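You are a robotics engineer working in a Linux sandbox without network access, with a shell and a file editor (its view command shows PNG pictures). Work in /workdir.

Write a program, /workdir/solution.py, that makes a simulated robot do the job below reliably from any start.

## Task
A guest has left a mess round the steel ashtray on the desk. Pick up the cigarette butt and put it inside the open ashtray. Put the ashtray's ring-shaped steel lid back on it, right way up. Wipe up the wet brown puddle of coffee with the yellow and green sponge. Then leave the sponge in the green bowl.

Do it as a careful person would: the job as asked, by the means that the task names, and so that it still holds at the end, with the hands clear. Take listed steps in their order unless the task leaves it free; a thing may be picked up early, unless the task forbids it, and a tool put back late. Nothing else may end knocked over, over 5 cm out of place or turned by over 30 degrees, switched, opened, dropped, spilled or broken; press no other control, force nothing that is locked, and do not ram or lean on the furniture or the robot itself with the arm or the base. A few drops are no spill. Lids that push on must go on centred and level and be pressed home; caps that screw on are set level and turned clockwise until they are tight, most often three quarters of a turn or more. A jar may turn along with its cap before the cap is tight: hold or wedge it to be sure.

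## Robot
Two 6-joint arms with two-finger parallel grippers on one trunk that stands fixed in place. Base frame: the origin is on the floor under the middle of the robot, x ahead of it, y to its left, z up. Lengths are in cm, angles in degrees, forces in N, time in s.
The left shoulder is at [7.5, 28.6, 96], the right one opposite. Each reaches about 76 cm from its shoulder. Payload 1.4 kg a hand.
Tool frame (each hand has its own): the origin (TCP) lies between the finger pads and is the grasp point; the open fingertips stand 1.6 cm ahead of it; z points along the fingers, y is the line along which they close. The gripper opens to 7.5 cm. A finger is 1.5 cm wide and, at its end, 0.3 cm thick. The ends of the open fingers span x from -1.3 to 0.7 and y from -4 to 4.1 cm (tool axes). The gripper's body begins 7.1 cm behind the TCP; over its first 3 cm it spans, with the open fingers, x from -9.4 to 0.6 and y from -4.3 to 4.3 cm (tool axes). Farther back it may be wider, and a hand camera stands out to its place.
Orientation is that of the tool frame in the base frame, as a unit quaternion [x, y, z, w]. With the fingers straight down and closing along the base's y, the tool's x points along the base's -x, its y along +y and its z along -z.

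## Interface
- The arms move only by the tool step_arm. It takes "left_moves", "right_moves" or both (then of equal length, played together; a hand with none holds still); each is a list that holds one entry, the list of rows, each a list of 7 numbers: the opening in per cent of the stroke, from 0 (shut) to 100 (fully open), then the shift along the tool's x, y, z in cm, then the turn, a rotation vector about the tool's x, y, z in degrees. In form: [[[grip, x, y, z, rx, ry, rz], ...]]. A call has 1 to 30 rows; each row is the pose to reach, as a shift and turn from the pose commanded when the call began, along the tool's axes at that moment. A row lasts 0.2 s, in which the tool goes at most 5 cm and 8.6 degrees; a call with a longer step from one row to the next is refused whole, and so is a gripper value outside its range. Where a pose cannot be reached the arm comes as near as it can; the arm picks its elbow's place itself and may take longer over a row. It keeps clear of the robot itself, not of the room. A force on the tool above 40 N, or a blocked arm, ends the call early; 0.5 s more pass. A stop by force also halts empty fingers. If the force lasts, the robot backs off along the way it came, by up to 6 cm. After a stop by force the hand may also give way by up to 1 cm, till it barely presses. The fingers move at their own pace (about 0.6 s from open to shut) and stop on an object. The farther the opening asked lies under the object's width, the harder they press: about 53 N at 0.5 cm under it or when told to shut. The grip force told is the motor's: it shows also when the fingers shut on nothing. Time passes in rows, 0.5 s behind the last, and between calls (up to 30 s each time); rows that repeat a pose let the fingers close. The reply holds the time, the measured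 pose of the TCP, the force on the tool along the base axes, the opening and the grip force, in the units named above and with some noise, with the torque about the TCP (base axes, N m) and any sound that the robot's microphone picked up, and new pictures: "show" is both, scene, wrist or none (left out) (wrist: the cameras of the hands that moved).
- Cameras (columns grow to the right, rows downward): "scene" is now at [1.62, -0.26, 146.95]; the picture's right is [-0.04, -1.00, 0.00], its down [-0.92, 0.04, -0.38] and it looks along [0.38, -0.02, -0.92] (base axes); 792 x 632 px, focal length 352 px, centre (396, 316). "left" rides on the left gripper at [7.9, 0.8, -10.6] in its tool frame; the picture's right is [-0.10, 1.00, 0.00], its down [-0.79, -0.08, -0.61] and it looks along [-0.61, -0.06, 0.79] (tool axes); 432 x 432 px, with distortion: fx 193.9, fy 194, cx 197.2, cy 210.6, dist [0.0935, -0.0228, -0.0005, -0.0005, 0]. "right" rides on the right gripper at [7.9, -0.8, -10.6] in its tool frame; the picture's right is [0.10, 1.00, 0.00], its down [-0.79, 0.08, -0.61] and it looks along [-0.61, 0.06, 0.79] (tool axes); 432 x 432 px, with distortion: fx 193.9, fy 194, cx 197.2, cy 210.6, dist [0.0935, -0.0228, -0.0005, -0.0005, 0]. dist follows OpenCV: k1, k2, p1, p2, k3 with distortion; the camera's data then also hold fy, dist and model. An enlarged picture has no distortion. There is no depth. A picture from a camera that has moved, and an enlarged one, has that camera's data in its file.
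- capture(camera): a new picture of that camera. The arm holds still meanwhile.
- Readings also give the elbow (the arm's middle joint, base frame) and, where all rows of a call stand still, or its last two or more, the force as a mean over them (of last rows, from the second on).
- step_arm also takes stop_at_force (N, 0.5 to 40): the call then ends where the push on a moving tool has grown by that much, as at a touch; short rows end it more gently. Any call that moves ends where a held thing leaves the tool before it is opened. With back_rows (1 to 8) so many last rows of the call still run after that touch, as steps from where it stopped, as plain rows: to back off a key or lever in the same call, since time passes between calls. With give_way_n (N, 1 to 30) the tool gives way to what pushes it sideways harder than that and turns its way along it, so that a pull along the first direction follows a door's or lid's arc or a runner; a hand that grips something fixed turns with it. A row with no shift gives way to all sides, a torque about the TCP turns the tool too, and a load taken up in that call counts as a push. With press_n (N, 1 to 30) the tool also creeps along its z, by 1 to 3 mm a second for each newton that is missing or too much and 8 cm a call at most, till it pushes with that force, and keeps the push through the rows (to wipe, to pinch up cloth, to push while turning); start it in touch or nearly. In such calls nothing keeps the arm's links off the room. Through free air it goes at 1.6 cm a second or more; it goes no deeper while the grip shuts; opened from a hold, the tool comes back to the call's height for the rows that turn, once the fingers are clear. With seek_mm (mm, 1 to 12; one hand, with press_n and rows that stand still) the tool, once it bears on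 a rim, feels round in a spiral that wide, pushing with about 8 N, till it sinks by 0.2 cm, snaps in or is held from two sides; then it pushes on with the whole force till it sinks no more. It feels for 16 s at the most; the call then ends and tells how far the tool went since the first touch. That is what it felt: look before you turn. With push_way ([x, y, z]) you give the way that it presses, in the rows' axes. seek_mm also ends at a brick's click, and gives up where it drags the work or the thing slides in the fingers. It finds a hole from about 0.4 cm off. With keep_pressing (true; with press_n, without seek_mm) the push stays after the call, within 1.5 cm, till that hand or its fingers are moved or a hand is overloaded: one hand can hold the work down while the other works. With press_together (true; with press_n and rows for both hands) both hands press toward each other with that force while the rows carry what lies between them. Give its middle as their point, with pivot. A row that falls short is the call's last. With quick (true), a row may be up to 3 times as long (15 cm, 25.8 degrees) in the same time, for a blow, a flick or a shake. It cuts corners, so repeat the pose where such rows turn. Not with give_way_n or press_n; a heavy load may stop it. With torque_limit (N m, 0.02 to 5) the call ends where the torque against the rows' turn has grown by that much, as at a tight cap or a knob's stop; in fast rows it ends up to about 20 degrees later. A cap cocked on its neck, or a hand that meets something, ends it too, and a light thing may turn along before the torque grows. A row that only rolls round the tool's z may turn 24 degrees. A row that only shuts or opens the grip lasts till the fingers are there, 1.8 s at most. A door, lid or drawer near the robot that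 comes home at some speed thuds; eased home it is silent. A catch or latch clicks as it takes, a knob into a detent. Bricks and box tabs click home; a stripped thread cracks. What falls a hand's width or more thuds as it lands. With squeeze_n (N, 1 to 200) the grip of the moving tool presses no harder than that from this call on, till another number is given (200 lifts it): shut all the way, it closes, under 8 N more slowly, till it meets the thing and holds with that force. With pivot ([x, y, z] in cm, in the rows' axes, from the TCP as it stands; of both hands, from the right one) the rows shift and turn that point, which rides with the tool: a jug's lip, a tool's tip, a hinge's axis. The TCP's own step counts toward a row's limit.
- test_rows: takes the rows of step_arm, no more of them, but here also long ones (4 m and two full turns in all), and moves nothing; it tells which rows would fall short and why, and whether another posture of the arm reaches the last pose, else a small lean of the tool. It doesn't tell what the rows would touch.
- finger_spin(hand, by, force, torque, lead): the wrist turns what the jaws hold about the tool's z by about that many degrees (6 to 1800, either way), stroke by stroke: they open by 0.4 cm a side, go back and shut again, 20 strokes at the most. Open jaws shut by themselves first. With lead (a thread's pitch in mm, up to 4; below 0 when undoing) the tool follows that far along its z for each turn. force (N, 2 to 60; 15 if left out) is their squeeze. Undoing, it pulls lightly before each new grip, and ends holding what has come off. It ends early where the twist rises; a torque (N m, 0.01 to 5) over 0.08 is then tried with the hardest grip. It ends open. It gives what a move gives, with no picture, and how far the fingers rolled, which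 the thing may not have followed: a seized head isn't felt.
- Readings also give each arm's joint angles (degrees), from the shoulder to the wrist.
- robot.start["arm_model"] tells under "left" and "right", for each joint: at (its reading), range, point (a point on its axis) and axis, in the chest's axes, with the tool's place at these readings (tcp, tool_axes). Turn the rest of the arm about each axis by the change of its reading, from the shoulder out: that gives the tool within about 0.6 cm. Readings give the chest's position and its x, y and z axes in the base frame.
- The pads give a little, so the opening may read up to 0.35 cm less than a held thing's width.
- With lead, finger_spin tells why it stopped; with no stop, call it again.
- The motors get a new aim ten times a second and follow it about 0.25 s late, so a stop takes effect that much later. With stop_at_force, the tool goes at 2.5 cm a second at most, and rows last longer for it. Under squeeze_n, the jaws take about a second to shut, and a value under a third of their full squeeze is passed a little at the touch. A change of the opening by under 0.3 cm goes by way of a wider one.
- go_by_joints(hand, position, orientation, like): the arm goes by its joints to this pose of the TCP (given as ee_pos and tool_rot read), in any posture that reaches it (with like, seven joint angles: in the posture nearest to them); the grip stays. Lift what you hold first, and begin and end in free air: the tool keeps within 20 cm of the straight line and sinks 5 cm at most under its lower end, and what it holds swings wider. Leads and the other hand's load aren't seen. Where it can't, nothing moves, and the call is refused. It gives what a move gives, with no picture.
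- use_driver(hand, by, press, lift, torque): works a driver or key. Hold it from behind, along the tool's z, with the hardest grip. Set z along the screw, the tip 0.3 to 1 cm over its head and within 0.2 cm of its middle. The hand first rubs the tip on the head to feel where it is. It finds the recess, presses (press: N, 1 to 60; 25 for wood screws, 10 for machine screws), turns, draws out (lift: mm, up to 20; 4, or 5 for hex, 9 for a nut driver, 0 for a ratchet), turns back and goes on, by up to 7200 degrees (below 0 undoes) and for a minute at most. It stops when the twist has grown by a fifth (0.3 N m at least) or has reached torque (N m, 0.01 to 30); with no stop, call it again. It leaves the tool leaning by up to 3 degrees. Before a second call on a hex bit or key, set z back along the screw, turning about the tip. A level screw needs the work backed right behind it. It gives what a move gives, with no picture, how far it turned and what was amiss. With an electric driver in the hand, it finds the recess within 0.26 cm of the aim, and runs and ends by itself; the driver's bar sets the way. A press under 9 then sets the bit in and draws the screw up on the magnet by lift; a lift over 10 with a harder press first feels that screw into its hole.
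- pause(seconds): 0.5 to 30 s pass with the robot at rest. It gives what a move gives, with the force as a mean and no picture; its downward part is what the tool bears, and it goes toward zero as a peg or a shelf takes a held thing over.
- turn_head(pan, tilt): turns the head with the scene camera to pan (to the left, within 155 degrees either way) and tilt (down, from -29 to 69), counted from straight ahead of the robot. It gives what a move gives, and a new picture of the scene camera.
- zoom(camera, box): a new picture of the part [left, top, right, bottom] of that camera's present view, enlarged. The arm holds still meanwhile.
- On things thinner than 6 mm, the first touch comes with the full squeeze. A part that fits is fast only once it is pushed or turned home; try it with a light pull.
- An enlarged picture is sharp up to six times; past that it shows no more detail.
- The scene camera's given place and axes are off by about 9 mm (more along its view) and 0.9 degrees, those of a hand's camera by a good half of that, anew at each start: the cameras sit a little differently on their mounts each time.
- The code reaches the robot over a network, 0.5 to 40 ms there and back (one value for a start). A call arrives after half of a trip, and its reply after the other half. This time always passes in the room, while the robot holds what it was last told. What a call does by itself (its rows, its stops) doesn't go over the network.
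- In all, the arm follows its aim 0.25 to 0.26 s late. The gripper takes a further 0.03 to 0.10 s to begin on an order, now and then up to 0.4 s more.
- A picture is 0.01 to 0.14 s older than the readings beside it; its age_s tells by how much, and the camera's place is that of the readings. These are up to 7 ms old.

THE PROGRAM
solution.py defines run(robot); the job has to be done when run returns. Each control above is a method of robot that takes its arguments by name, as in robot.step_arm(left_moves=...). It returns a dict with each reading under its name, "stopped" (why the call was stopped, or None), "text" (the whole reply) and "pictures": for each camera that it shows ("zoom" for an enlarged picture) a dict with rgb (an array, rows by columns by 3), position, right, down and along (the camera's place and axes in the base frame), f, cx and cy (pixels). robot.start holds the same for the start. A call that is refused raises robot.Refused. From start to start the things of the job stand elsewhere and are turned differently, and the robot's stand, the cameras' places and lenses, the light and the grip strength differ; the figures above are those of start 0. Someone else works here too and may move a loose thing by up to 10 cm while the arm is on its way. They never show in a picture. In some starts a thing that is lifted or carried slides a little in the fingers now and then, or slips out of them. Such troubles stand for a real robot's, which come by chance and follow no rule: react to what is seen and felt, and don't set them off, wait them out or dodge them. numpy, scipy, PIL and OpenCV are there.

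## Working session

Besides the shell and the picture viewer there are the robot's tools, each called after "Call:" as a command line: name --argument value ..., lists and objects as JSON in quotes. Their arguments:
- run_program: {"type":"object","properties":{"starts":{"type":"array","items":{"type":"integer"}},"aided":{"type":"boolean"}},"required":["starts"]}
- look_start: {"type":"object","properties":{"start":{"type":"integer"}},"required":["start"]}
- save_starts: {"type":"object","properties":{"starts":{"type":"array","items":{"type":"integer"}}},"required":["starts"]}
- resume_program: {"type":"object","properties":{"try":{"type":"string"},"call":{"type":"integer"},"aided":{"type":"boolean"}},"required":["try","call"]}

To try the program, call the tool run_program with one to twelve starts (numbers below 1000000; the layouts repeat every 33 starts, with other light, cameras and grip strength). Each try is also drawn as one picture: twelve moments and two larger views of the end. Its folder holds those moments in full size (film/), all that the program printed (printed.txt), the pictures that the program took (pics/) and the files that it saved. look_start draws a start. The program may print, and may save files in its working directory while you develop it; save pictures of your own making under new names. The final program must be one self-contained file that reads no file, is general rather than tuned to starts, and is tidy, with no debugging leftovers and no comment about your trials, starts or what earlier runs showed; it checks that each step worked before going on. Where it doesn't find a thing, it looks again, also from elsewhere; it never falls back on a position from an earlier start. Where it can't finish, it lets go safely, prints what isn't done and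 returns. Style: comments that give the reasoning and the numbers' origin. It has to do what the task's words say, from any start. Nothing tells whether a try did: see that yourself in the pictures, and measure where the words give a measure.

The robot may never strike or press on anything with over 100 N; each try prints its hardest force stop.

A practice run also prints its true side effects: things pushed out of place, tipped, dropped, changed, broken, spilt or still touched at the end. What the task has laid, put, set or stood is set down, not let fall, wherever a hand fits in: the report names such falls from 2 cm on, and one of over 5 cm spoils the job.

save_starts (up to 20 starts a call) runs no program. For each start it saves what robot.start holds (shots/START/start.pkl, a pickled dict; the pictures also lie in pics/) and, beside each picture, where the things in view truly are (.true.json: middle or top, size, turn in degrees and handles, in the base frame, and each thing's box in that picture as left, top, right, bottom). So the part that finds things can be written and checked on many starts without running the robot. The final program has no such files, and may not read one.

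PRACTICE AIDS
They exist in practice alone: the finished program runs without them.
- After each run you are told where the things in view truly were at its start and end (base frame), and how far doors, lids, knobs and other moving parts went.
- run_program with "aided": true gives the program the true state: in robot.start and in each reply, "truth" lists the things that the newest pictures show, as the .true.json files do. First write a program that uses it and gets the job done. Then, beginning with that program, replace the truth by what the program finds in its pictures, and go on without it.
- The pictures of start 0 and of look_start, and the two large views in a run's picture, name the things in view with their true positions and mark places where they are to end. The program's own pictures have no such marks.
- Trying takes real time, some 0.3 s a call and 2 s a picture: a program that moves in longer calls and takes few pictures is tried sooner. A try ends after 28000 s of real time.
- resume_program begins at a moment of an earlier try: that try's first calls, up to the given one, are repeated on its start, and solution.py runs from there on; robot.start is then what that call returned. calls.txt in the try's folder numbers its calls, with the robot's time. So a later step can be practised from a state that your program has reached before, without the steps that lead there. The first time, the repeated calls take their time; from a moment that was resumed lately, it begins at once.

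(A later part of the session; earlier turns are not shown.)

```bash
cd /workdir/dev && cat p4_job.py; cat log.py
```

```text
# ---------------------------------------------------------------- the desk

# The part of the desk that the arms reach, in steps of about a pixel of the head's picture.
GRID = np.mgrid[27:80:0.35, -50:48:0.35, DESK:DESK + 1].transpose(1, 2, 3, 0)[:, :, 0]
SEAT = 2.55    # the seated lid's foot over the ashtray's: its skirt reaches 0.85 cm below the rim
PUDDLE = Round(6.0, 0.1, [])


class Desk:
    """Where the things are, in the head camera's frame."""

    def __init__(self, robot):
        self.head = HeadCamera(robot)
        self.hands = [Hand(robot, name) for name in ("left", "right")]
        self.things = {}      # by shape
        self.spill = None     # points of the puddle as it was before any wiping
        self.fresh = False    # whether the hands have done nothing since the last survey

    def __getitem__(self, shape):
        if shape not in self.things:
            raise Trouble("a thing was not found")
        return self.things[shape]

    def holder(self, shape):
        return next((hand for hand in self.hands if hand.load and hand.load.shape is shape), None)

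    def without(self, *shapes):
        """All that lies on the desk but these."""
        return [thing for shape, thing in self.things.items() if shape not in shapes and not self.holder(shape)]

    def lookouts(self):
        """Cameras to search with, each brought into place when its turn comes."""
        for tilt in (55, 62):
            self.head.point(0, tilt)
            yield self.head
        for hand in self.hands[::-1]:
            for x, y, yaw in () if hand.load else ((36, 15, 0), (50, 36, -60)):
                hand.travel(np.array([x, hand.side * y, DESK + 18]), tool_axes(hand.side * yaw, 0), self.without())
                yield hand.camera
            hand.park(self.without())

    def survey(self, needed):
        """Finds all things anew, looking on from elsewhere while a needed one is missing."""
        def complete():
            return all(shape in self.things or self.holder(shape) for shape in needed)

        if self.fresh and complete():
            return
        for hand in self.hands:
            hand.park(self.without())
        before, self.things = self.things, {shape: t for shape, t in self.things.items() if shape is PUDDLE}
        for camera in self.lookouts():
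            self.search(camera, before, PUDDLE in needed)
            if complete():
                break
        for hand in self.hands:
            if not hand.load:
                hand.park(self.without())
        self.fresh = True

    def search(self, camera, before, for_puddle):
        wide = camera.look(GRID.reshape(-1, 3))
        wide.balance(GRID[40:110:4, 40:-40:4].reshape(-1, 3))
        found = {}
        # An ashtray's outline also fits the lid, so the lid is found first and its place then ruled out.
        for shape in (BOWL, LID, ASHTRAY, SPONGE, BUTT):
            if shape not in self.things and not self.holder(shape):
                thing = self.find(camera, wide, shape, [t for s, t in {**self.things, **found}.items() if s in (BOWL, LID, ASHTRAY)])
                if thing:
                    found[shape] = thing
        heights = [found[shape].foot[2] for shape in (LID, ASHTRAY, BOWL) if shape in found]
        if camera is self.head and not camera.advance and heights:
            # The things' known sizes tell how far off the desk is, and so where the camera sits along its view.
            camera.advance = (DESK - np.mean(heights[:2])) / wide.axes[2, 2]
            note('advance', camera.advance)
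            return self.search(camera, before, for_puddle)
        for shape, thing in found.items():
            self.things[shape] = camera.slid_to(thing, DESK)
        if LID in found:
            self.place_lid(camera, found[LID], self.things.get(ASHTRAY) or before.get(ASHTRAY))
        if BUTT in found and ASHTRAY in self.things:
            if apart(camera.slid_to(found[BUTT], DESK + ASHTRAY.height), self[ASHTRAY]) < ASHTRAY.radius + 0.3:
                self.things[BUTT] = Thing(BUTT, self[ASHTRAY].foot)    # it shows through the opening
        if for_puddle and PUDDLE not in self.things:
            self.find_puddle(camera, wide)

    @staticmethod
    def find(camera, wide, shape, taken):
        if shape in (BUTT, SPONGE):
            guesses = (find_butts if shape is BUTT else find_sponges)(wide, DESK)[:3]
        else:
            guesses = [guess for guess in likely_places(wide, shape, GRID) if all(apart(guess, t) > 6 for t in taken)]
        best = None
        for across, tilt in ((0.5, 3), (1.5, 12)):
            for guess in guesses:
                found = camera.measure(guess, across, 2, tilt)
                if found and (shape is BUTT or found.score > 0.62):
                    return found
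                if found and (best is None or found.score > best.score):
                    best = found
        return best or (Thing(SPONGE, guesses[0].foot, guesses[0].axes) if shape is SPONGE and guesses else None)

    def place_lid(self, camera, lid, ashtray):
        """A lid at the ashtray may lie on it, or lean on it, and hide it."""
        if ashtray and apart(camera.slid_to(lid, DESK + 2), ashtray) < LID.radius + ASHTRAY.radius:
            rise = LID.radius * np.sin(np.radians(lid.tilt))
            if apart(camera.slid_to(lid, DESK + SEAT), ashtray) < ASHTRAY.radius:
                rise = min(SEAT + rise, ASHTRAY.height)
            self.things[LID], self.things[ASHTRAY] = camera.slid_to(lid, DESK + rise, upright=False), ashtray

    def find_puddle(self, camera, wide):
        """The wet puddle is dark; a dry stain is only a little darker than the desk."""
        puddles = [p for p in find_coffee(wide, DESK) if p.darkness > 0.4 and p.warmth > 0.3 and 4 < p.area < 300
                   and norm(GRID - p.middle).min() < 1]
        if puddles:
            puddle = max(puddles, key=lambda p: p.area)
            view = camera.look(surroundings(puddle.border, 5))
            near = GRID[norm(GRID - puddle.middle) < puddle.length / 2 + 5]
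            self.spill = np.vstack([puddle.middle, near[self.tint(view, near) > 0.4]])
            self.things[PUDDLE] = Thing(PUDDLE, puddle.middle)

    def tint(self, view, points):
        """Log red/blue of the desk at these points; nan where a thing hides it."""
        for thing in self.without(PUDDLE):
            view.hide(surroundings(thing.body, 0.8))
        _, warm, yellow = view.colours()
        return np.where(view.sample(1 - view.hidden, points), view.sample(cv2.GaussianBlur(warm + yellow, (0, 0), 4), points), np.nan)

    def coffee_left(self):
        """Points of the puddle's place that are still browner than the desk round it, and drops near it."""
        near = GRID[norm(GRID - self[PUDDLE].foot) < 14]
        distance = norm(near[:, None] - self.spill).min(axis=1)
        tint = self.tint(self.head.look(surroundings(self.spill, 6)), near)
        tint -= np.nanmedian(tint[(distance > 1) & (distance < 3)])
        note('film', np.nanpercentile(tint[distance == 0], [5, 50, 95, 100]) * 100, np.nanpercentile(tint[(distance > 1) & (distance < 6)], [0, 5, 95, 100]) * 100)
        # Shadows and grain vary the clean desk's tint by up to 0.03.
        return near[(tint > np.where(distance < 1, 0.04, 0.25)) & (distance < 6)]


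# ---------------------------------------------------------------- the steps

def cheapest(options):
    """Of tuples that begin with a cost, the one that costs least."""
    return min(options, key=lambda option: option[0], default=(np.inf,))


def choose(options):
    cost, *choice = cheapest(options)
    note('cost', cost)
    if cost == np.inf:
        raise Trouble("out of reach")
    return choice


def ways_to_hold(hand, feet, things, pitches=(0,)):
    """Headings and pitches with which the hand's load can have its foot at each of these places."""
    for aside in range(-60, 61, 10):
        for pitch in pitches:
            yaw = hand.azimuth(feet[0]) + aside
            cost = max(hand.cost(*hand.carrying(foot, yaw, pitch), hand.width, things) for foot in feet)
            yield cost + (aside / 60) ** 2 + (pitch / 12) ** 2, yaw, pitch


class Step:
    def __init__(self, desk):
        self.desk = desk


class BinButt(Step):
    name, needs = "the butt is not in the ashtray", (BUTT, ASHTRAY)

    def is_done(self):
        return not self.desk.holder(BUTT) and apart(self.desk[BUTT], self.desk[ASHTRAY]) < 1

    def ways_in(self, hand):
        """Ways to bring the fingertips down to the ashtray's floor."""
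        floor = self.desk[ASHTRAY].foot
        for aside in (-30, -15, 0, 15, 30):
            for lean in range(0, 55, 5):
                axes = tool_axes(hand.azimuth(floor) + aside, lean)
                cost = hand.cost(floor + UP - axes @ TIPS, axes, 1, self.desk.without(BUTT, ASHTRAY))
                yield cost + hand.strain(floor + 6 * UP - axes @ TIPS, axes) + (aside / 60) ** 2 + (lean / 60) ** 2, axes

    def grasps(self):
        """Ways to pinch the butt. A little askew will do, as it swings round between the fingers."""
        butt, things = self.desk[BUTT], self.desk.without(BUTT)
        for hand in self.desk.hands:
            later = cheapest(self.ways_in(hand))[0]
            for askew, flip, lean, opening in product((-24, -12, 0, 12, 24), (0, 180), range(0, 45, 5), (3.2, 2.2)):
                yaw = butt.yaw + askew + flip
                axes = tool_axes(yaw, lean)
                dislike = (askew / 25) ** 2 + (lean / 30) ** 2 + (wrap(yaw - hand.azimuth(butt.foot)) / 200) ** 2 - opening / 2
                yield hand.cost(butt.foot - axes @ TIPS, axes, opening, things) + later + dislike, hand, axes, opening

    def pick(self):
        butt = self.desk[BUTT]
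        hand, axes, opening = choose(self.grasps())
        note('plan butt', hand.name, opening, hand.joints_for(butt.foot - axes @ TIPS, axes))
        hand.calibrate(self.desk.without())
        hand.opening = opening
        hand.travel(butt.foot + hand.camera.shift + 6 * UP - axes @ TIPS, axes, self.desk.without())
        seen = hand.sight(butt, 1.2)
        hand.move(seen.foot + 3 * UP - axes @ TIPS, axes, pace=1)
        seen, height = hand.sight(butt, 0.7), 1.6
        for _ in range(4):
            position = seen.foot - axes @ TIPS
            hand.move(position + height * UP, axes, pace=0.6)
            if not hand.lower(position - 2.5 * UP, axes):
                raise Trouble("the fingers did not meet the desk")
            # The butt is too small to tell its distance, but the touch has told the desk's height.
            hand.camera.shift[2] = hand.tips[2] - butt.foot[2]
            seen, height = hand.sight(butt, 0.7), 1.0
            off = seen.foot - hand.tips
            note('butt off', off, off @ axes[:, 1], wrap(seen.yaw - yaw_of(axes[:, 1]) - 90, 180))
            if abs(wrap(seen.yaw - yaw_of(axes[:, 1]), 180)) < 50:
                raise Trouble("the butt has been turned")
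            if norm(off) < 0.7:
                hand.take(seen, 0, 14, 0.3, 1.6)
                return hand
            hand.move(hand.position + 1.5 * UP, axes, pace=0.6)
        raise Trouble("the fingers did not get round the butt")

    def act(self):
        hand, ashtray = self.desk.holder(BUTT) or self.pick(), self.desk[ASHTRAY]
        axes, = choose(self.ways_in(hand))
        hand.travel(ashtray.foot + hand.camera.shift + 6 * UP - axes @ TIPS, axes, self.desk.without())
        seen = hand.sight(ashtray, 1.2, level=True)
        hand.move(seen.foot + 4.5 * UP - axes @ TIPS, axes, pace=1)
        seen = hand.sight(ashtray, 0.4)
        position = seen.foot - axes @ hand.load.foot
        position[2] = seen.foot[2] + 0.6 - (hand.load.body @ axes.T)[:, 2].min()
        hand.move(position + UP, axes, pace=0.8)
        hand.lower(position, axes)
        hand.release(hand.width + 1.5)
        hand.move(position + 5 * UP, axes, pace=1.5)


class PutLidOn(Step):
    name, needs = "the lid is not on the ashtray", (LID, ASHTRAY)
    RING = 3.5       # the radius midway across the ring, which is 3.1 cm wide
    OPENING = 5.8    # puts the inner finger in the middle of the hole

    def is_done(self):
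        """A lid that has caught on the rim stands at 7 degrees or more, or lies well off centre."""
        if self.desk.holder(LID):
            return False
        note('lid on?', self.desk[LID].foot - self.desk[ASHTRAY].foot, self.desk[LID].tilt)
        return apart(self.desk[LID], self.desk[ASHTRAY]) < 0.8 and self.desk[LID].tilt < 3.5

    def headings(self, hand, grasp, lean, lid, things):
        for aside in range(-90, 91, 15):
            axes = levelling(lid.axes[:, 2]).T @ tool_axes(hand.azimuth(lid.foot) - grasp[1] + aside, lean)
            position = lid.foot - axes @ grasp
            yield hand.cost(position, axes, self.OPENING, things) + hand.strain(position + 5 * UP, axes) + (aside / 60) ** 2, axes

    def grasps(self):
        """Ways to pinch the ring, one finger in its hole, at a lean that also serves over the ashtray.

        The lid had best stick out towards the robot's middle, where the head can see it.
        """
        lid, seated = self.desk[LID], self.desk[ASHTRAY].moved(SEAT * UP)
        for hand, side, lean in product(self.desk.hands, (-1, 1), range(20, 48, 3)):
            grasp = TIPS + [0, self.RING * side, 0]
            now, axes = cheapest(self.headings(hand, grasp, lean, lid, self.desk.without(LID, BUTT)))
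            later, _ = cheapest(self.headings(hand, grasp, lean, seated, self.desk.without(LID, ASHTRAY, BUTT)))
            yield now + later + (lean / 60) ** 2 + (side == hand.side), hand, grasp, axes

    def pick(self):
        lid = self.desk[LID]
        hand, grasp, axes = choose(self.grasps())
        note('plan lid', hand.name, grasp, hand.joints_for(lid.foot - axes @ grasp, axes))
        hand.calibrate(self.desk.without())
        hand.opening = self.OPENING
        hand.travel(lid.foot + hand.camera.shift + 6 * UP - axes @ grasp, axes, self.desk.without())
        for height, unsure in ((3, 1.2), (2, 0.4)):
            position = hand.sight(lid, unsure, level=True).foot - axes @ grasp
            hand.move(position + height * UP, axes, pace=0.8)
        hand.move(position + 0.8 * UP, axes, pace=0.6)
        hand.lower(position + 0.3 * UP, axes, step=0.2)
        seen = hand.sight(lid, 0.4)
        off = seen.foot - hand.position - hand.axes @ grasp
        note('lid off', off)
        if norm(off[:2]) > 0.9 or off[2] < -0.55:
            raise Trouble("the fingers did not get round the lid's ring")
        hand.take(seen, 0, 28, 2.5, 3.9)
        hand.move(hand.position + 2 * UP, pace=0.8)
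        hand.check_load()
        return hand

    def off_centre(self, hand, unsure):
        """How far the held lid is off the ashtray's axis; None if the head does not see it.

        The lid hides the rim from the hand's camera, but the head has seen the rim and now sees the lid.
        """
        guess = hand.held.moved(-hand.camera.shift)
        found = self.desk.head.measure(guess, unsure, 0.3, 1)
        if found is None:
            return None
        found = self.desk.head.slid_to(found, guess.foot[2])
        hand.camera.shift = hand.held.crown - found.crown
        note('offset', found.foot - self.desk[ASHTRAY].foot, 'was', guess.foot - self.desk[ASHTRAY].foot)
        return apart(found, self.desk[ASHTRAY])

    def act(self):
        desk = self.desk
        hand = desk.holder(LID) or self.pick()
        yaw, _ = choose(ways_to_hold(hand, [desk[ASHTRAY].foot + SEAT * UP], desk.without(ASHTRAY, BUTT)))

        def over_rim(gap):
            return hand.carrying(desk[ASHTRAY].crown + hand.camera.shift + gap * UP, yaw)

        hand.travel(*over_rim(3.8), desk.without(), pace=2)
        hand.check_load()
        self.off_centre(hand, 1.2)
        hand.move(*over_rim(3.2), pace=0.6)
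        hand.sight(desk[ASHTRAY], 0.6)
        ashtray = desk.head.measure(desk[ASHTRAY], 0.6, 0.05, 0.3, [hand.held.moved(-hand.camera.shift)])
        if ashtray and apart(ashtray, desk[ASHTRAY]) > 0.25:
            desk.things[ASHTRAY] = desk.head.slid_to(ashtray, DESK)
        self.off_centre(hand, 0.6)
        hand.move(*over_rim(0.5), pace=0.5)
        hand.check_load()
        for _ in range(4):    # the lid has about 0.3 cm of play on the rim
            if (self.off_centre(hand, 0.4) or norm((hand.position - over_rim(0.5)[0])[:2])) < 0.15:
                break
            hand.settle(*over_rim(0.5), within=0.1)
        position, axes = over_rim(SEAT - ASHTRAY.height)
        hand.move(position, axes, pace=0.25)
        note('down', hand.position - position, hand.force)
        hand.move(position - 0.6 * UP, axes, pace=0.25)
        note('down', hand.position - position, hand.force)
        hand.release(hand.width + 2)
        hand.move(hand.position + 4 * UP, axes, pace=1)


class SpongeStep(Step):
    BITE = 1.3    # the fingertips' height over the sponge's underside, so that they stay off the desk
    PITCHES = range(0, 30, 4)

    def grasps(self):
        """Ways to grip the sponge across, at a lean that also reaches the puddle and the bowl."""
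        desk = self.desk

        def strain(foot, pitch):
            axes = tool_axes(hand.azimuth(foot), lean + pitch)
            return hand.strain(foot + self.BITE * UP - axes @ TIPS, axes) + (pitch / 12) ** 2

        for hand, lean in product(desk.hands, range(10, 47, 3)):
            later = min(strain(desk[BOWL].crown + 4 * UP, pitch) for pitch in self.PITCHES)
            if PUDDLE in self.needs:
                later += strain(desk[PUDDLE].foot + 2 * heading(hand.azimuth(desk[PUDDLE].foot)), 0)
            for yaw in (desk[SPONGE].yaw, desk[SPONGE].yaw + 180):
                axes = tool_axes(yaw, lean)
                now = hand.cost(desk[SPONGE].foot + self.BITE * UP - axes @ TIPS, axes, STROKE, desk.without(SPONGE, PUDDLE))
                yield now + later + (lean / 60) ** 2, hand, yaw, lean

    def pick(self):
        sponge = self.desk[SPONGE]
        hand, yaw, lean = choose(self.grasps())
        axes = tool_axes(yaw, lean)
        note('plan sponge', hand.name, lean, hand.joints_for(sponge.foot - axes @ TIPS, axes))
        hand.calibrate(self.desk.without())
        hand.opening = STROKE
        hand.travel(sponge.foot + hand.camera.shift + 8 * UP - axes @ TIPS, axes, self.desk.without())
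        for height, unsure in ((5.2, 1.2), (4.2, 0.4)):
            seen = hand.sight(sponge, unsure, level=True)
            sponge = Thing(SPONGE, sponge.foot, seen.axes)
            axes = tool_axes(yaw + wrap(seen.yaw - yaw, 180), lean)
            position = seen.foot - axes @ TIPS
            hand.move(position + height * UP, axes, pace=1)
        hand.settle(position + 4.0 * UP, axes, 0.3)
        hand.move(position + 2.6 * UP, axes, pace=0.6)
        hand.lower(position + self.BITE * UP, axes)
        seen = hand.sight(sponge, 0.4)
        off = seen.foot - hand.tips
        note('sponge off', off)
        if norm(off[:2]) > 1.2 or off[2] < -self.BITE - 0.6:
            raise Trouble("the fingers did not get round the sponge")
        hand.take(sponge.moved(hand.camera.shift), 3.6, 20, 3.0, 5.5)    # squeezed so far, it holds with 8 N
        hand.move(hand.position + 2.5 * UP, pace=0.8)
        return hand


class Wipe(SpongeStep):
    name, needs = "the coffee is not wiped up", (SPONGE, PUDDLE, BOWL)
    dry = False

    def is_done(self):
        return self.dry

    def patterns(self, hand, wet):
        """Lanes of strokes across the sponge's length that cover the wet points and stop short of other things."""
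        things, parts = self.desk.without(PUDDLE), hand.parts(hand.width)
        for aside in range(-60, 61, 15):
            yaw = hand.azimuth(wet.mean(axis=0)) + aside
            frame, (offset, axes) = turn(yaw * UP), hand.carrying(np.zeros(3), yaw)
            low, high = (wet @ frame).min(axis=0), (wet @ frame).max(axis=0)
            inset = min(2.5, (high[0] - low[0]) / 2 - 0.7)
            lanes = [[foot for foot in (frame @ [along, across, DESK] for across in np.arange(low[1] - 2, high[1] + 2.4, 0.5))
                      if hand.strain(foot + offset, axes) < 3 and gaps(foot + offset + parts @ axes.T, things).min() > 0.7]
                     for along in np.linspace(low[0] + inset, high[0] - inset, int((high[0] - low[0] - 2 * inset) / 4) + 2)]
            lanes = [lane for lane in lanes if len(lane) > 3 and norm(lane[-1] - lane[0]) < 0.5 * len(lane) - 0.25]
            if lanes:
                feet = np.vstack(lanes)
                covered = (abs((wet[:, None] - feet) @ frame) < [3.5, 1.2, 1]).all(axis=2).any(axis=1)
                strain = max(hand.strain(foot + offset, axes) for foot in feet)
                yield 30 * (1 - covered.mean()) + strain + (aside / 60) ** 2, yaw, [(lane[0], lane[-1]) for lane in lanes]

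    def wipe(self, hand, wet):
        yaw, lanes = choose(self.patterns(hand, wet))
        offset, axes = hand.carrying(hand.camera.shift, yaw)
        hand.travel(lanes[0][0] + offset + 1.8 * UP, axes, self.desk.without())
        hand.move(lanes[0][0] + offset + 1.2 * UP, axes, pace=1)
        if not hand.lower(lanes[0][0] + offset - 2.5 * UP, axes, step=0.4):
            raise Trouble("the sponge did not meet the desk")
        depth, lag = hand.command[0][2] - 0.3, 0.5    # the soft arm then presses with about 4 N
        for ends in lanes:
            for start, end in (ends, ends[::-1]) * 2:
                # Drag leaves the sponge behind its command, so each stroke aims farther by the last one's lag.
                way = (end - start) / norm(end - start)
                aim = at_height(end + offset + lag * way, depth)
                stroke = np.linspace(hand.command[0], aim, int(norm(aim - hand.command[0]) / 1.3) + 2)[1:]
                hand.play([hand.joints_for(point, axes) for point in stroke], rest=0)
                lag = np.clip((aim - hand.position) @ way, 0, 2.5)
                note('  stroke', lag, hand.position - end - offset, hand.force)
        hand.move(hand.position + 3 * UP, axes, pace=1)

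    def act(self):
        hand = self.desk.holder(SPONGE) or self.pick()
        self.wipe(hand, self.desk.spill)
        wet = self.desk.spill    # the first round leaves a film too faint to rely on seeing
        for _ in range(3):
            self.wipe(hand, wet)
            hand.park(self.desk.without())
            wet = self.desk.coffee_left()
            self.dry = len(wet) < 3
            if self.dry:
                return


class StowSponge(SpongeStep):
    name, needs = "the sponge is not in the bowl", (SPONGE, BOWL)

    def is_done(self):
        """Its green top shows in the middle of the bowl's opening."""
        if self.desk.holder(SPONGE):
            return False
        sponge = self.desk.head.slid_to(self.desk[SPONGE], DESK + BOWL.height - SPONGE.height)
        note('sponge in?', sponge.foot - self.desk[BOWL].foot)
        return apart(sponge, self.desk[BOWL]) < 2

    def act(self):
        hand, bowl = self.desk.holder(SPONGE) or self.pick(), self.desk[BOWL]
        yaw, pitch = choose(ways_to_hold(hand, [bowl.crown + 4 * UP, bowl.crown - 4 * UP], self.desk.without(BOWL), self.PITCHES))

        def over_rim(gap):
            return hand.carrying(bowl.crown + hand.camera.shift + gap * UP, yaw, pitch)

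        hand.travel(*over_rim(4), self.desk.without())
        hand.sight(bowl, 1.2)
        hand.move(*over_rim(3.2), pace=1)
        hand.sight(bowl, 0.3)
        position, axes = over_rim(1.5)
        hand.move(position, axes, pace=0.6)
        hand.settle(position, axes, within=0.25)
        hand.move(*over_rim(0), pace=0.4)
        # The sponge's corners slide down the wall. Deeper than this, the opened fingers would meet the rim.
        position[2] = (bowl.crown + hand.camera.shift - axes @ TIPS)[2] + 2.5 * axes[2, 2]
        hand.lower(position, axes, force=5, step=0.4)
        note('stowed', pitch, hand.held.foot - hand.camera.shift - bowl.foot, hand.position - position)
        if hand.position[2] > position[2] + 1.5:
            raise Trouble("the sponge caught on the bowl's rim")
        hand.release(STROKE)
        hand.move(hand.position + 6 * UP, pace=0.6)


def achieve(step, robot):
    """Does the step until a fresh look shows it done; False if it still is not after several goes."""
    desk, goes = step.desk, 7
    for go in range(goes + 1):
        try:
            if isinstance(step, Wipe) and step.is_done():
                return True
            desk.survey(step.needs)
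            if step.is_done():
                return True
            if go < goes:
                desk.fresh = False
                step.act()
        except (Trouble, robot.Refused) as trouble:
            note('TROUBLE', trouble)
            desk.fresh = False
            for hand in desk.hands:
                if not hand.parked:
                    with suppress(Trouble, robot.Refused):
                        hand.recover()
                        if hand.load and go % 3 == 2:    # the way it is held may be what is wrong
                            hand.put_down(desk.without())
    return False


def run(robot):
    desk = Desk(robot)
    steps = [BinButt(desk), PutLidOn(desk), Wipe(desk), StowSponge(desk)]
    done = {}
    for step in steps + [steps[1]]:    # the lid is checked once more, as the sponge has worked next to it
        done[step.name] = done.get(step.name, True) and achieve(step, robot)
        for hand in desk.hands:
            if hand.load and not isinstance(step, Wipe):
                with suppress(Trouble, robot.Refused):
                    hand.put_down(desk.without())
                    hand.park(desk.without())
                desk.fresh = False
    for name in done:
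        if not done[name]:
            print("Not done:", name)


_run = run
def overlay(view, thing):
    P,T=thing.shape.outline(thing.axes.T@(view.origin-thing.foot)); uv=view.pixels(thing.foot+P@thing.axes.T)*2+.5
    im=cv2.resize((255*(view.rgb[:,:,::-1]/255.)**.7).astype('uint8'),None,fx=2,fy=2,interpolation=cv2.INTER_CUBIC)
    cs=cv2.findContours(view.hidden,cv2.RETR_LIST,cv2.CHAIN_APPROX_SIMPLE)[0]; cv2.drawContours(im,[c*2 for c in cs],-1,(255,128,0),2)
    for u in np.clip(uv,-5000,5000): cv2.circle(im,(int(round(u[0])),int(round(u[1]))),3,(0,0,255),-1)
    cv2.putText(im,'%.2f'%thing.score,(im.shape[1]-160,50),0,1.8,(0,255,0),3)
    return im
def run(robot):
    import pickle, traceback, builtins, time
    log=[('start',{},robot.start)]; out=open('notes.txt','w'); fits=[]; truth={}
    np.set_printoptions(precision=2,suppress=True,linewidth=200)
    names={id(LID):'corner ashtray lid',id(ASHTRAY):'corner ashtray',id(BOWL):'slop bowl',id(SPONGE):'sponge',id(BUTT):'cigarette butt'}
    class P:
        start=robot.start; Refused=robot.Refused
        def __getattr__(s,n):
            def f(**k):
                r=getattr(robot,n)(**k); log.append((n,k,r))
                for t in r.get('truth') or []: truth[t['name']]=t
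                return r
            return f
    def note(*a): builtins.print(len(log)-1,*[round(float(x),2) if isinstance(x,(float,np.floating)) else x for x in a],file=out,flush=True)
    def pr(*a): note('PRINT',*a); builtins.print(*a)
    def show(view,thing,guess,prior):
        n=names[id(thing.shape)]; t=truth.get(n)
        note('  fit',len(fits),n.split()[-1],'hand' if view.rgb.shape[1]==432 else 'head',thing.foot,'n',np.degrees(thing.axes[:2,2]),'d',thing.foot-guess.foot,'s',thing.score,*(('true',t['centre'],t.get('tilt')) if t else ()))
        cv2.imwrite('fit%03d.jpg'%len(fits),overlay(view,thing),[1,80])
        fits.append(dict(call=len(log)-1,name=n,origin=view.origin,axes=view.axes,white=view.white.copy(),hidden=cv2.imencode('.png',view.hidden)[1],guess=(guess.foot,guess.axes),prior=prior,result=(thing.foot,thing.axes,thing.score),truth=t))
    globals().update(note=note,print=pr,show=show)
    try: _run(P())
    except Exception as e: note(traceback.format_exc()); builtins.print('CRASH',repr(e))
    finally:
        note('cpu',time.process_time())
        for n,k,r in log:
            for p in r.get('pictures',{}).values(): p['png']=cv2.imencode('.png',p.pop('rgb'))[1]
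        pickle.dump(log,open('log.pkl','wb')); pickle.dump(fits,open('fits.pkl','wb'))
```

Call:
run_program --starts '[2,4,7,8,9,10,11]' --aided true

```text
start 2: the program ran to its end; ended at 273 s after 197 calls; force stops 0; side effects: none; picture: runs/012_start2/film.png
truly, at the start (base frame, cm): cigarette butt middle [47.2, -13.3, 75.4], turned 76.0 degrees; corner ashtray middle [53.3, -23.8, 76.7], turned 17.0 degrees; corner ashtray lid middle [34.2, -6.2, 75.7], turned 143.0 degrees; sponge middle [33.1, 11.8, 76.6]; slop bowl middle [53.5, 18.0, 78.5], turned 111.0 degrees; flask cap middle [3.7, -60.7, 92.6], turned 180.0 degrees; yellow flask middle [3.7, -60.7, 82.8], turned 180.0 degrees; crumpled tissue middle [1.4, -68.4, 73.9], its own corners [[-0.3, -64.6, 76.3], [3.9, -64.4, 73.8], [4.9, -70.7, 75.7], [1.1, -71.8, 77.2]], 55% lying open; talc bottle middle [-2.4, -70.9, 78.3], turned -130.0 degrees; right desk drawer middle [48.4, -41.2, 64.1], slid to 0.0 (shut 0.0, open 29.0); middle desk drawer middle [48.0, -1.5, 63.8], slid to 0.0 (shut 0.0, open 29.0)
truly, at the end (base frame, cm): cigarette butt middle [53.5, -23.5, 75.8], turned 7.0 degrees; corner ashtray middle [53.4, -23.8, 76.7], turned 17.0 degrees; corner ashtray lid middle [53.5, -23.8, 78.3], turned 111.0 degrees; sponge middle [53.6, 18.0, 80.5]; slop bowl middle [53.5, 18.0, 78.5], turned 111.0 degrees; yellow flask middle [3.7, -60.7, 82.8], turned 180.0 degrees; right desk drawer middle [48.4, -41.2, 64.1], slid to 0.0 (shut 0.0, open 29.0)
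truly, parts that move: right desk drawer slides from 0 (shut) to 290 (open) mm: 0 at the start, 0 to 0 on the way, 0 at the end; middle desk drawer slides from 0 (shut) to 290 (open) mm: 0 at the start, 0 to 0 on the way, 0 at the end; left desk drawer slides from 0 (shut) to 290 (open) mm: 0 at the start, 0 to 0 on the way, 0 at the end; kettle switch turns from 0 (shut) to 14 (open) degrees: 0 at the start, 0 to 0 on the way, 0 at the end; surface cleaner bottle trigger turns from 0 (shut) to 20 (open) degrees: -0 at the start, -0 to -0 on the way, -0 at the end

start 4: the program ran to its end; ended at 470 s after 371 calls; force stops 0; side effects: none; picture: runs/012_start4/film.png
truly, at the start (base frame, cm): cigarette butt middle [50.3, -5.5, 75.4], turned 47.0 degrees; corner ashtray middle [59.8, -0.3, 76.7], turned -29.0 degrees; corner ashtray lid middle [37.2, 8.3, 75.7], turned 172.0 degrees; sponge middle [40.2, 34.1, 76.6]; slop bowl middle [58.2, 24.5, 78.5], turned -27.0 degrees; yellow flask middle [3.7, -50.7, 82.8], turned 180.0 degrees; right desk drawer middle [48.4, -31.2, 64.1], slid to 0.0 (shut 0.0, open 29.0); middle desk drawer middle [48.0, 8.5, 63.8], slid to 0.0 (shut 0.0, open 29.0)
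truly, at the end (base frame, cm): cigarette butt middle [61.5, 1.8, 75.8], turned 27.0 degrees; corner ashtray middle [60.4, 1.2, 76.7], turned -29.0 degrees; corner ashtray lid middle [58.0, -4.2, 77.8], turned 155.0 degrees; sponge middle [58.3, 24.6, 80.3]; slop bowl middle [58.3, 24.6, 78.5], turned -27.0 degrees; flask cap middle [3.7, -50.7, 92.6], turned 180.0 degrees; yellow flask middle [3.7, -50.7, 82.8], turned 180.0 degrees; lid middle [-2.4, -60.9, 84.0], turned -130.0 degrees; crumpled tissue middle [1.4, -58.4, 73.9], its own corners [[-0.3, -54.6, 76.3], [3.9, -54.4, 73.8], [4.9, -60.7, 75.7], [1.1, -61.8, 77.2]], 55% lying open; talc bottle middle [-2.4, -60.9, 78.3], turned -130.0 degrees; right desk drawer middle [48.4, -31.2, 64.1], slid to 0.0 (shut 0.0, open 29.0); black case lid middle [-3.8, -65.9, 80.8], turned to -0.0 degrees (shut 0.0, open 120.0)
truly, parts that move: right desk drawer slides from 0 (shut) to 290 (open) mm: 0 at the start, 0 to 0 on the way, 0 at the end; middle desk drawer slides from 0 (shut) to 290 (open) mm: 0 at the start, 0 to 0 on the way, 0 at the end; black case lid turns from 0 (shut) to 120 (open) degrees: -0 at the start, -0 to -0 on the way, -0 at the end; socket switch turns from -7 (shut) to 7 (open) degrees: -7 at the start, -7 to -7 on the way, -7 at the end; left desk drawer slides from 0 (shut) to 290 (open) mm: 0 at the start, 0 to 0 on the way, 0 at the end; surface cleaner bottle trigger turns from 0 (shut) to 20 (open) degrees: -0 at the start, -0 to -0 on the way, -0 at the end
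Not done: the lid is not on the ashtray

start 7: the program ran to its end; ended at 280 s after 212 calls; force stops 0; side effects: none; picture: runs/012_start7/film.png
truly, at the start (base frame, cm): cigarette butt middle [36.6, -20.9, 75.4], turned 44.0 degrees; corner ashtray middle [57.9, -12.2, 76.7], turned -115.0 degrees; corner ashtray lid middle [41.5, -1.7, 75.7], turned 101.0 degrees; sponge middle [39.5, 29.0, 76.6]; slop bowl middle [67.5, 31.5, 78.9], turned -106.0 degrees
truly, at the end (base frame, cm): cigarette butt middle [58.4, -12.3, 75.8], turned 14.0 degrees; corner ashtray middle [57.8, -12.2, 76.7], turned -115.0 degrees; corner ashtray lid middle [57.9, -12.2, 78.3], turned 86.0 degrees; sponge middle [67.7, 31.6, 81.3]; slop bowl middle [67.6, 31.6, 78.9], turned -106.0 degrees; flask cap middle [8.7, -50.7, 92.6], turned 180.0 degrees; yellow flask middle [8.7, -50.7, 82.8], turned 180.0 degrees
truly, parts that move: right desk drawer slides from 0 (shut) to 290 (open) mm: 0 at the start, 0 to 0 on the way, 0 at the end; socket switch turns from -7 (shut) to 7 (open) degrees: -7 at the start, -7 to -7 on the way, -7 at the end; middle desk drawer slides from 0 (shut) to 290 (open) mm: 0 at the start, 0 to 0 on the way, 0 at the end; left desk drawer slides from 0 (shut) to 290 (open) mm: 0 at the start, 0 to 0 on the way, 0 at the end; surface cleaner bottle trigger turns from 0 (shut) to 20 (open) degrees: -0 at the start, -0 to -0 on the way, -0 at the end

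start 8: the program ran to its end; ended at 276 s after 202 calls; force stops 0; side effects: none; picture: runs/012_start8/film.png
truly, at the start (base frame, cm): cigarette butt middle [46.8, -26.3, 75.4], turned 38.0 degrees; corner ashtray middle [57.6, -17.1, 76.7], turned 93.0 degrees; corner ashtray lid middle [40.9, -10.0, 75.7], turned 173.0 degrees; sponge middle [39.9, 16.8, 76.6]; slop bowl middle [57.5, 24.0, 78.5], turned -123.0 degrees; yellow flask middle [8.7, -60.7, 82.8], turned 180.0 degrees
truly, at the end (base frame, cm): cigarette butt middle [58.7, -16.5, 75.8], turned 13.0 degrees; corner ashtray middle [57.6, -17.1, 76.7], turned 93.0 degrees; corner ashtray lid middle [57.5, -17.1, 78.3], turned 156.0 degrees; sponge middle [57.5, 24.0, 80.3]; slop bowl middle [57.5, 24.0, 78.5], turned -123.0 degrees; yellow flask middle [8.7, -60.7, 82.8], turned 180.0 degrees
truly, parts that move: right desk drawer slides from 0 (shut) to 290 (open) mm: 0 at the start, 0 to 0 on the way, 0 at the end; middle desk drawer slides from 0 (shut) to 290 (open) mm: 0 at the start, 0 to 0 on the way, 0 at the end; left desk drawer slides from 0 (shut) to 290 (open) mm: 0 at the start, 0 to 0 on the way, 0 at the end; kettle switch turns from 0 (shut) to 14 (open) degrees: 0 at the start, 0 to 0 on the way, 0 at the end; surface cleaner bottle trigger turns from 0 (shut) to 20 (open) degrees: -0 at the start, -0 to -0 on the way, -0 at the end

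start 9: the program ran to its end; ended at 377 s after 287 calls; force stops 0; side effects: none; picture: runs/012_start9/film.png
truly, at the start (base frame, cm): cigarette butt middle [40.6, -28.0, 75.4], turned -125.0 degrees; corner ashtray middle [62.8, -12.3, 76.7], turned 91.0 degrees; corner ashtray lid middle [44.2, 4.9, 75.7], turned -32.0 degrees; sponge middle [41.8, 26.8, 76.6]; slop bowl middle [67.7, 28.3, 78.7], turned 100.0 degrees; flask cap middle [13.7, -55.7, 92.6], turned 180.0 degrees; yellow flask middle [13.7, -55.7, 82.8], turned 180.0 degrees; lid middle [7.6, -65.9, 84.0], turned -130.0 degrees; crumpled tissue middle [11.4, -63.4, 73.9], its own corners [[9.7, -59.6, 76.3], [13.9, -59.4, 73.8], [14.9, -65.7, 75.7], [11.1, -66.8, 77.2]], 55% lying open; talc bottle middle [7.6, -65.9, 78.3], turned -130.0 degrees; black case lid middle [6.2, -70.9, 80.8], turned to -0.0 degrees (shut 0.0, open 120.0); black flip-top case middle [6.2, -70.9, 75.7], turned 180.0 degrees
truly, at the end (base frame, cm): cigarette butt middle [61.7, -13.7, 75.8], turned -164.0 degrees; corner ashtray middle [60.4, -14.1, 76.7], turned 93.0 degrees; corner ashtray lid middle [60.5, -14.1, 78.3], turned -57.0 degrees; sponge middle [67.6, 28.4, 81.0]; slop bowl middle [67.7, 28.3, 78.7], turned 100.0 degrees; flask cap middle [13.7, -55.7, 92.6], turned 180.0 degrees; yellow flask middle [13.7, -55.7, 82.8], turned 180.0 degrees; talc bottle middle [7.6, -65.9, 78.3], turned -130.0 degrees; black case lid middle [6.2, -70.9, 80.8], turned to -0.0 degrees (shut 0.0, open 120.0)
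truly, parts that move: black case lid turns from 0 (shut) to 120 (open) degrees: -0 at the start, -0 to -0 on the way, -0 at the end; right desk drawer slides from 0 (shut) to 290 (open) mm: 0 at the start, 0 to 0 on the way, 0 at the end; middle desk drawer slides from 0 (shut) to 290 (open) mm: 0 at the start, 0 to 0 on the way, 0 at the end; socket switch turns from -7 (shut) to 7 (open) degrees: -7 at the start, -7 to -7 on the way, -7 at the end; left desk drawer slides from 0 (shut) to 290 (open) mm: 0 at the start, 0 to 0 on the way, 0 at the end; surface cleaner bottle trigger turns from 0 (shut) to 20 (open) degrees: -0 at the start, -0 to -0 on the way, -0 at the end

start 10: the program ran to its end; ended at 279 s after 208 calls; force stops 0; side effects: none; picture: runs/012_start10/film.png
truly, at the start (base frame, cm): cigarette butt middle [53.4, -20.6, 75.4], turned -20.0 degrees; corner ashtray middle [55.3, -11.7, 76.7], turned -32.0 degrees; corner ashtray lid middle [33.5, 1.1, 75.7], turned 101.0 degrees; sponge middle [49.9, 17.4, 76.6]; slop bowl middle [65.9, 21.8, 78.7], turned -114.0 degrees; yellow flask middle [3.7, -55.7, 82.8], turned 180.0 degrees; middle desk drawer middle [48.0, 3.5, 63.8], slid to 0.0 (shut 0.0, open 29.0); right desk drawer middle [48.4, -36.2, 64.1], slid to 0.0 (shut 0.0, open 29.0)
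truly, at the end (base frame, cm): cigarette butt middle [55.9, -11.0, 75.8], turned 19.0 degrees; corner ashtray middle [55.3, -11.6, 76.7], turned -31.0 degrees; corner ashtray lid middle [55.4, -11.7, 78.3], turned 77.0 degrees; sponge middle [66.1, 21.7, 81.0]; slop bowl middle [66.0, 21.8, 78.7], turned -114.0 degrees; yellow flask middle [3.7, -55.7, 82.8], turned 180.0 degrees; right desk drawer middle [48.4, -36.2, 64.1], slid to 0.0 (shut 0.0, open 29.0); talc bottle middle [-2.4, -65.9, 78.3], turned -130.0 degrees
truly, parts that move: middle desk drawer slides from 0 (shut) to 290 (open) mm: 0 at the start, 0 to 0 on the way, 0 at the end; right desk drawer slides from 0 (shut) to 290 (open) mm: 0 at the start, 0 to 0 on the way, 0 at the end; socket switch turns from -7 (shut) to 7 (open) degrees: -7 at the start, -7 to -7 on the way, -7 at the end; left desk drawer slides from 0 (shut) to 290 (open) mm: 0 at the start, 0 to 0 on the way, 0 at the end; kettle switch turns from 0 (shut) to 14 (open) degrees: 0 at the start, 0 to 0 on the way, 0 at the end; surface cleaner bottle trigger turns from 0 (shut) to 20 (open) degrees: -0 at the start, -0 to -0 on the way, -0 at the end

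start 11: the program ran to its end; ended at 396 s after 290 calls; force stops 0; side effects: none; picture: runs/012_start11/film.png
truly, at the start (base frame, cm): cigarette butt middle [40.8, -18.2, 75.4], turned -110.0 degrees; corner ashtray middle [52.9, -11.6, 76.7], turned -120.0 degrees; corner ashtray lid middle [39.6, 11.2, 75.7], turned -117.0 degrees; sponge middle [42.1, 32.7, 76.6]; slop bowl middle [67.3, 28.5, 78.7], turned 158.0 degrees
truly, at the end (base frame, cm): cigarette butt middle [52.5, -11.6, 75.8], turned -164.0 degrees; corner ashtray middle [52.9, -11.6, 76.7], turned -120.0 degrees; corner ashtray lid middle [52.9, -11.5, 78.3], turned -149.0 degrees; sponge middle [67.2, 28.3, 80.7]; slop bowl middle [67.3, 28.5, 78.7], turned 158.0 degrees; flask cap middle [8.7, -50.7, 92.6], turned 180.0 degrees; yellow flask middle [8.7, -50.7, 82.8], turned 180.0 degrees; talc bottle middle [2.6, -60.9, 78.3], turned -130.0 degrees; black flip-top case middle [1.2, -65.9, 75.7], turned 180.0 degrees
truly, parts that move: right desk drawer slides from 0 (shut) to 290 (open) mm: 0 at the start, 0 to 0 on the way, 0 at the end; socket switch turns from -7 (shut) to 7 (open) degrees: -7 at the start, -7 to -7 on the way, -7 at the end; middle desk drawer slides from 0 (shut) to 290 (open) mm: 0 at the start, 0 to 0 on the way, 0 at the end; left desk drawer slides from 0 (shut) to 290 (open) mm: 0 at the start, 0 to 0 on the way, 0 at the end; surface cleaner bottle trigger turns from 0 (shut) to 20 (open) degrees: -0 at the start, -0 to -0 on the way, -0 at the end
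```

```bash
cd /workdir/runs; for s in 4 9 11; do echo == $s; grep 'TROUBLE\|STOP\|plan\|film\|stowed\|in?\|on?\|offset\|down\|Error\|load' 012_start$s/notes.txt | cut -c1-170; done
```

```text
== 4
15 plan butt right 3.2 [ 27.36  59.69  63.85  37.55   6.61 -18.56]
60 lid on? [-22.6   8.6   0. ] 0.0
60 plan lid right [0.45 3.5  1.6 ] [ 44.08  42.47 108.2  -13.68   3.23   0.79]
72 load [0.48 3.31 1.79] [-0.65 -0.01 -0.76] 3.39
76 load [1.75 3.03 4.72] [-0.89  0.08 -0.45] 3.39
84 load [0.75 6.   6.11] [-0.88  0.05 -0.46] 3.39
95 down [-0.08 -0.07 -0.01] [-1.46 -0.56  1.74]
96 down [-0.11 -0.15 -0.7 ] [-1.7  -0.41  2.3 ]
110 lid on? [-1.93 -4.23  2.21] 26.01
110 plan lid right [0.45 3.5  1.6 ] [ 24.46  50.    98.81 -17.57 -14.93  51.78]
119 TROUBLE the fingers did not get round the lid's ring
134 lid on? [-1.85 -4.07  2.09] 24.41
134 plan lid right [0.45 3.5  1.6 ] [ 25.19  50.79  93.86  -9.6  -16.85  50.35]
144 TROUBLE the fingers did not get round the lid's ring
159 lid on? [-1.87 -4.04  2.14] 25.04
159 plan lid right [0.45 3.5  1.6 ] [ 25.05  50.68  94.26 -10.16 -16.28  50.6 ]
168 TROUBLE the fingers did not get round the lid's ring
183 lid on? [-1.79 -3.94  2.08] 24.35
183 plan lid right [0.45 3.5  1.6 ] [ 25.07  51.04  92.81  -8.19 -16.17  50.48]
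193 TROUBLE the fingers did not get round the lid's ring
207 lid on? [-1.73 -3.75  2.08] 24.34
207 plan lid right [0.45 3.5  1.6 ] [ 25.43  51.21  92.93  -9.03 -16.88  50.33]
216 TROUBLE the fingers did not get round the lid's ring
231 lid on? [-1.71 -3.66  2.1 ] 24.51
231 plan lid right [0.45 3.5  1.6 ] [ 25.58  51.25  93.19  -9.73 -17.14  50.31]
240 TROUBLE the fingers did not get round the lid's ring
255 lid on? [-1.69 -3.56  2.12] 24.85
267 plan sponge left 28 [ 10.63  26.89 127.08   2.59 -15.77  32.08]
334 film [-0.8   0.14  1.15  1.47] [-2.66 -1.92  1.4   2.83]
359 stowed 0 [-0.22  0.05  3.3 ] [-0.2   0.06 -0.17]
371 sponge in? [-0.14 -0.07  3.7 ]
== 9
15 plan butt right 3.2 [  7.04  39.4  103.06  37.54   0.   -47.72]
39 TROUBLE a thing is no longer where it was seen
52 TROUBLE a thing is no longer where it was seen
64 TROUBLE a thing is no longer where it was seen
86 plan butt right 3.2 [-12.01  62.73  58.6   60.9   -2.81   2.68]
111 TROUBLE a thing is no longer where it was seen
140 lid on? [-16.18  19.16   0.  ] 0.0
140 plan lid right [0.45 3.5  1.6 ] [37.66 47.23 91.9   9.35 -2.86 -1.42]
154 load [0.36 3.35 1.75] [-0.56 -0.02 -0.83] 3.39
157 load [0.33 3.36 1.79] [-0.55 -0.02 -0.83] 3.37
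158 offset [-0.69  0.73  7.16] was [-0.06  0.02  7.16]
162 offset [-0.01  0.23  6.85] was [0.08 0.4  6.85]
164 load [0.31 3.39 1.82] [-0.55 -0.02 -0.83] 3.37
165 offset [-0.16 -0.01  3.81] was [-0.2   0.07  3.81]
168 offset [-0.04 -0.01  3.72] was [-0.04  0.01  3.72]
169 down [-0.04  0.08  0.14] [ 0.32 -0.05  2.24]
170 down [ 0.02  0.02 -0.16] [-6.33 -1.36  2.6 ]
184 lid on? [ 0.04 -0.04  2.58] 0.37
195 plan sponge left 43 [-21.22  38.39 109.78  33.25  42.98 -92.1 ]
247 film [-0.62  0.04  0.78  1.22] [-1.7  -1.05  1.23  1.83]
273 stowed 0 [ 0.14 -0.05  3.64] [ 0.12 -0.05 -0.19]
287 sponge in? [0.32 0.11 3.7 ]
287 lid on? [ 0.05 -0.03  2.58] 0.32
== 11
15 plan butt right 3.2 [ 24.19  40.61 100.82  38.58   0.   -45.6 ]
33 TROUBLE a thing is no longer where it was seen
44 plan butt right 3.2 [ 24.19  40.61 100.82  38.58   0.   -45.6 ]
80 lid on? [-13.05  22.97   0.  ] 0.0
80 plan lid right [0.45 3.5  1.6 ] [47.   59.67 63.81 37.82  0.48 -0.31]
94 load [0.16 3.29 1.93] [-0.39 -0.01 -0.92] 3.23
97 load [0.09 3.33 2.02] [-0.39 -0.02 -0.92] 3.23
98 offset [ 0.03 -0.04  6.98] was [-0.04 -0.06  6.98]
102 offset [-0.41 -0.03  7.45] was [-0.21 -0.1   7.45]
104 load [0.06 3.36 2.05] [-0.39 -0.01 -0.92] 3.23
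105 offset [-0.1   0.01  3.88] was [-0.1   0.05  3.88]
106 down [-0.04  0.04  0.39] [0.91 0.33 3.63]
107 down [-0.02  0.04  0.36] [-1.14 -0.01  5.55]
118 lid on? [0.16 0.17 2.6 ] 0.6
126 plan sponge left 37 [ -8.02  35.74 112.13  34.27  36.95 -93.55]
163 STOP stopped in row 7 (left hand): the held thing left the tool; the commanded pose is now the  3.86 7.0 [-0.46 -0.22 -3.26]
181 film [-0.81 -0.1   0.62  0.92] [-1.84 -0.99  0.96  1.6 ]
194 TROUBLE a thing is no longer where it was seen
207 TROUBLE a thing is no longer where it was seen
221 TROUBLE a thing is no longer where it was seen
248 sponge in? [-20.88   7.76   3.7 ]
248 plan sponge left 43 [  8.99  31.61 128.89 -21.94   2.96  -2.96]
279 stowed 0 [-0.03  0.2   3.46] [-0.05  0.2  -0.4 ]
290 sponge in? [0.   0.09 3.7 ]
290 lid on? [0.15 0.18 2.62] 0.82
```

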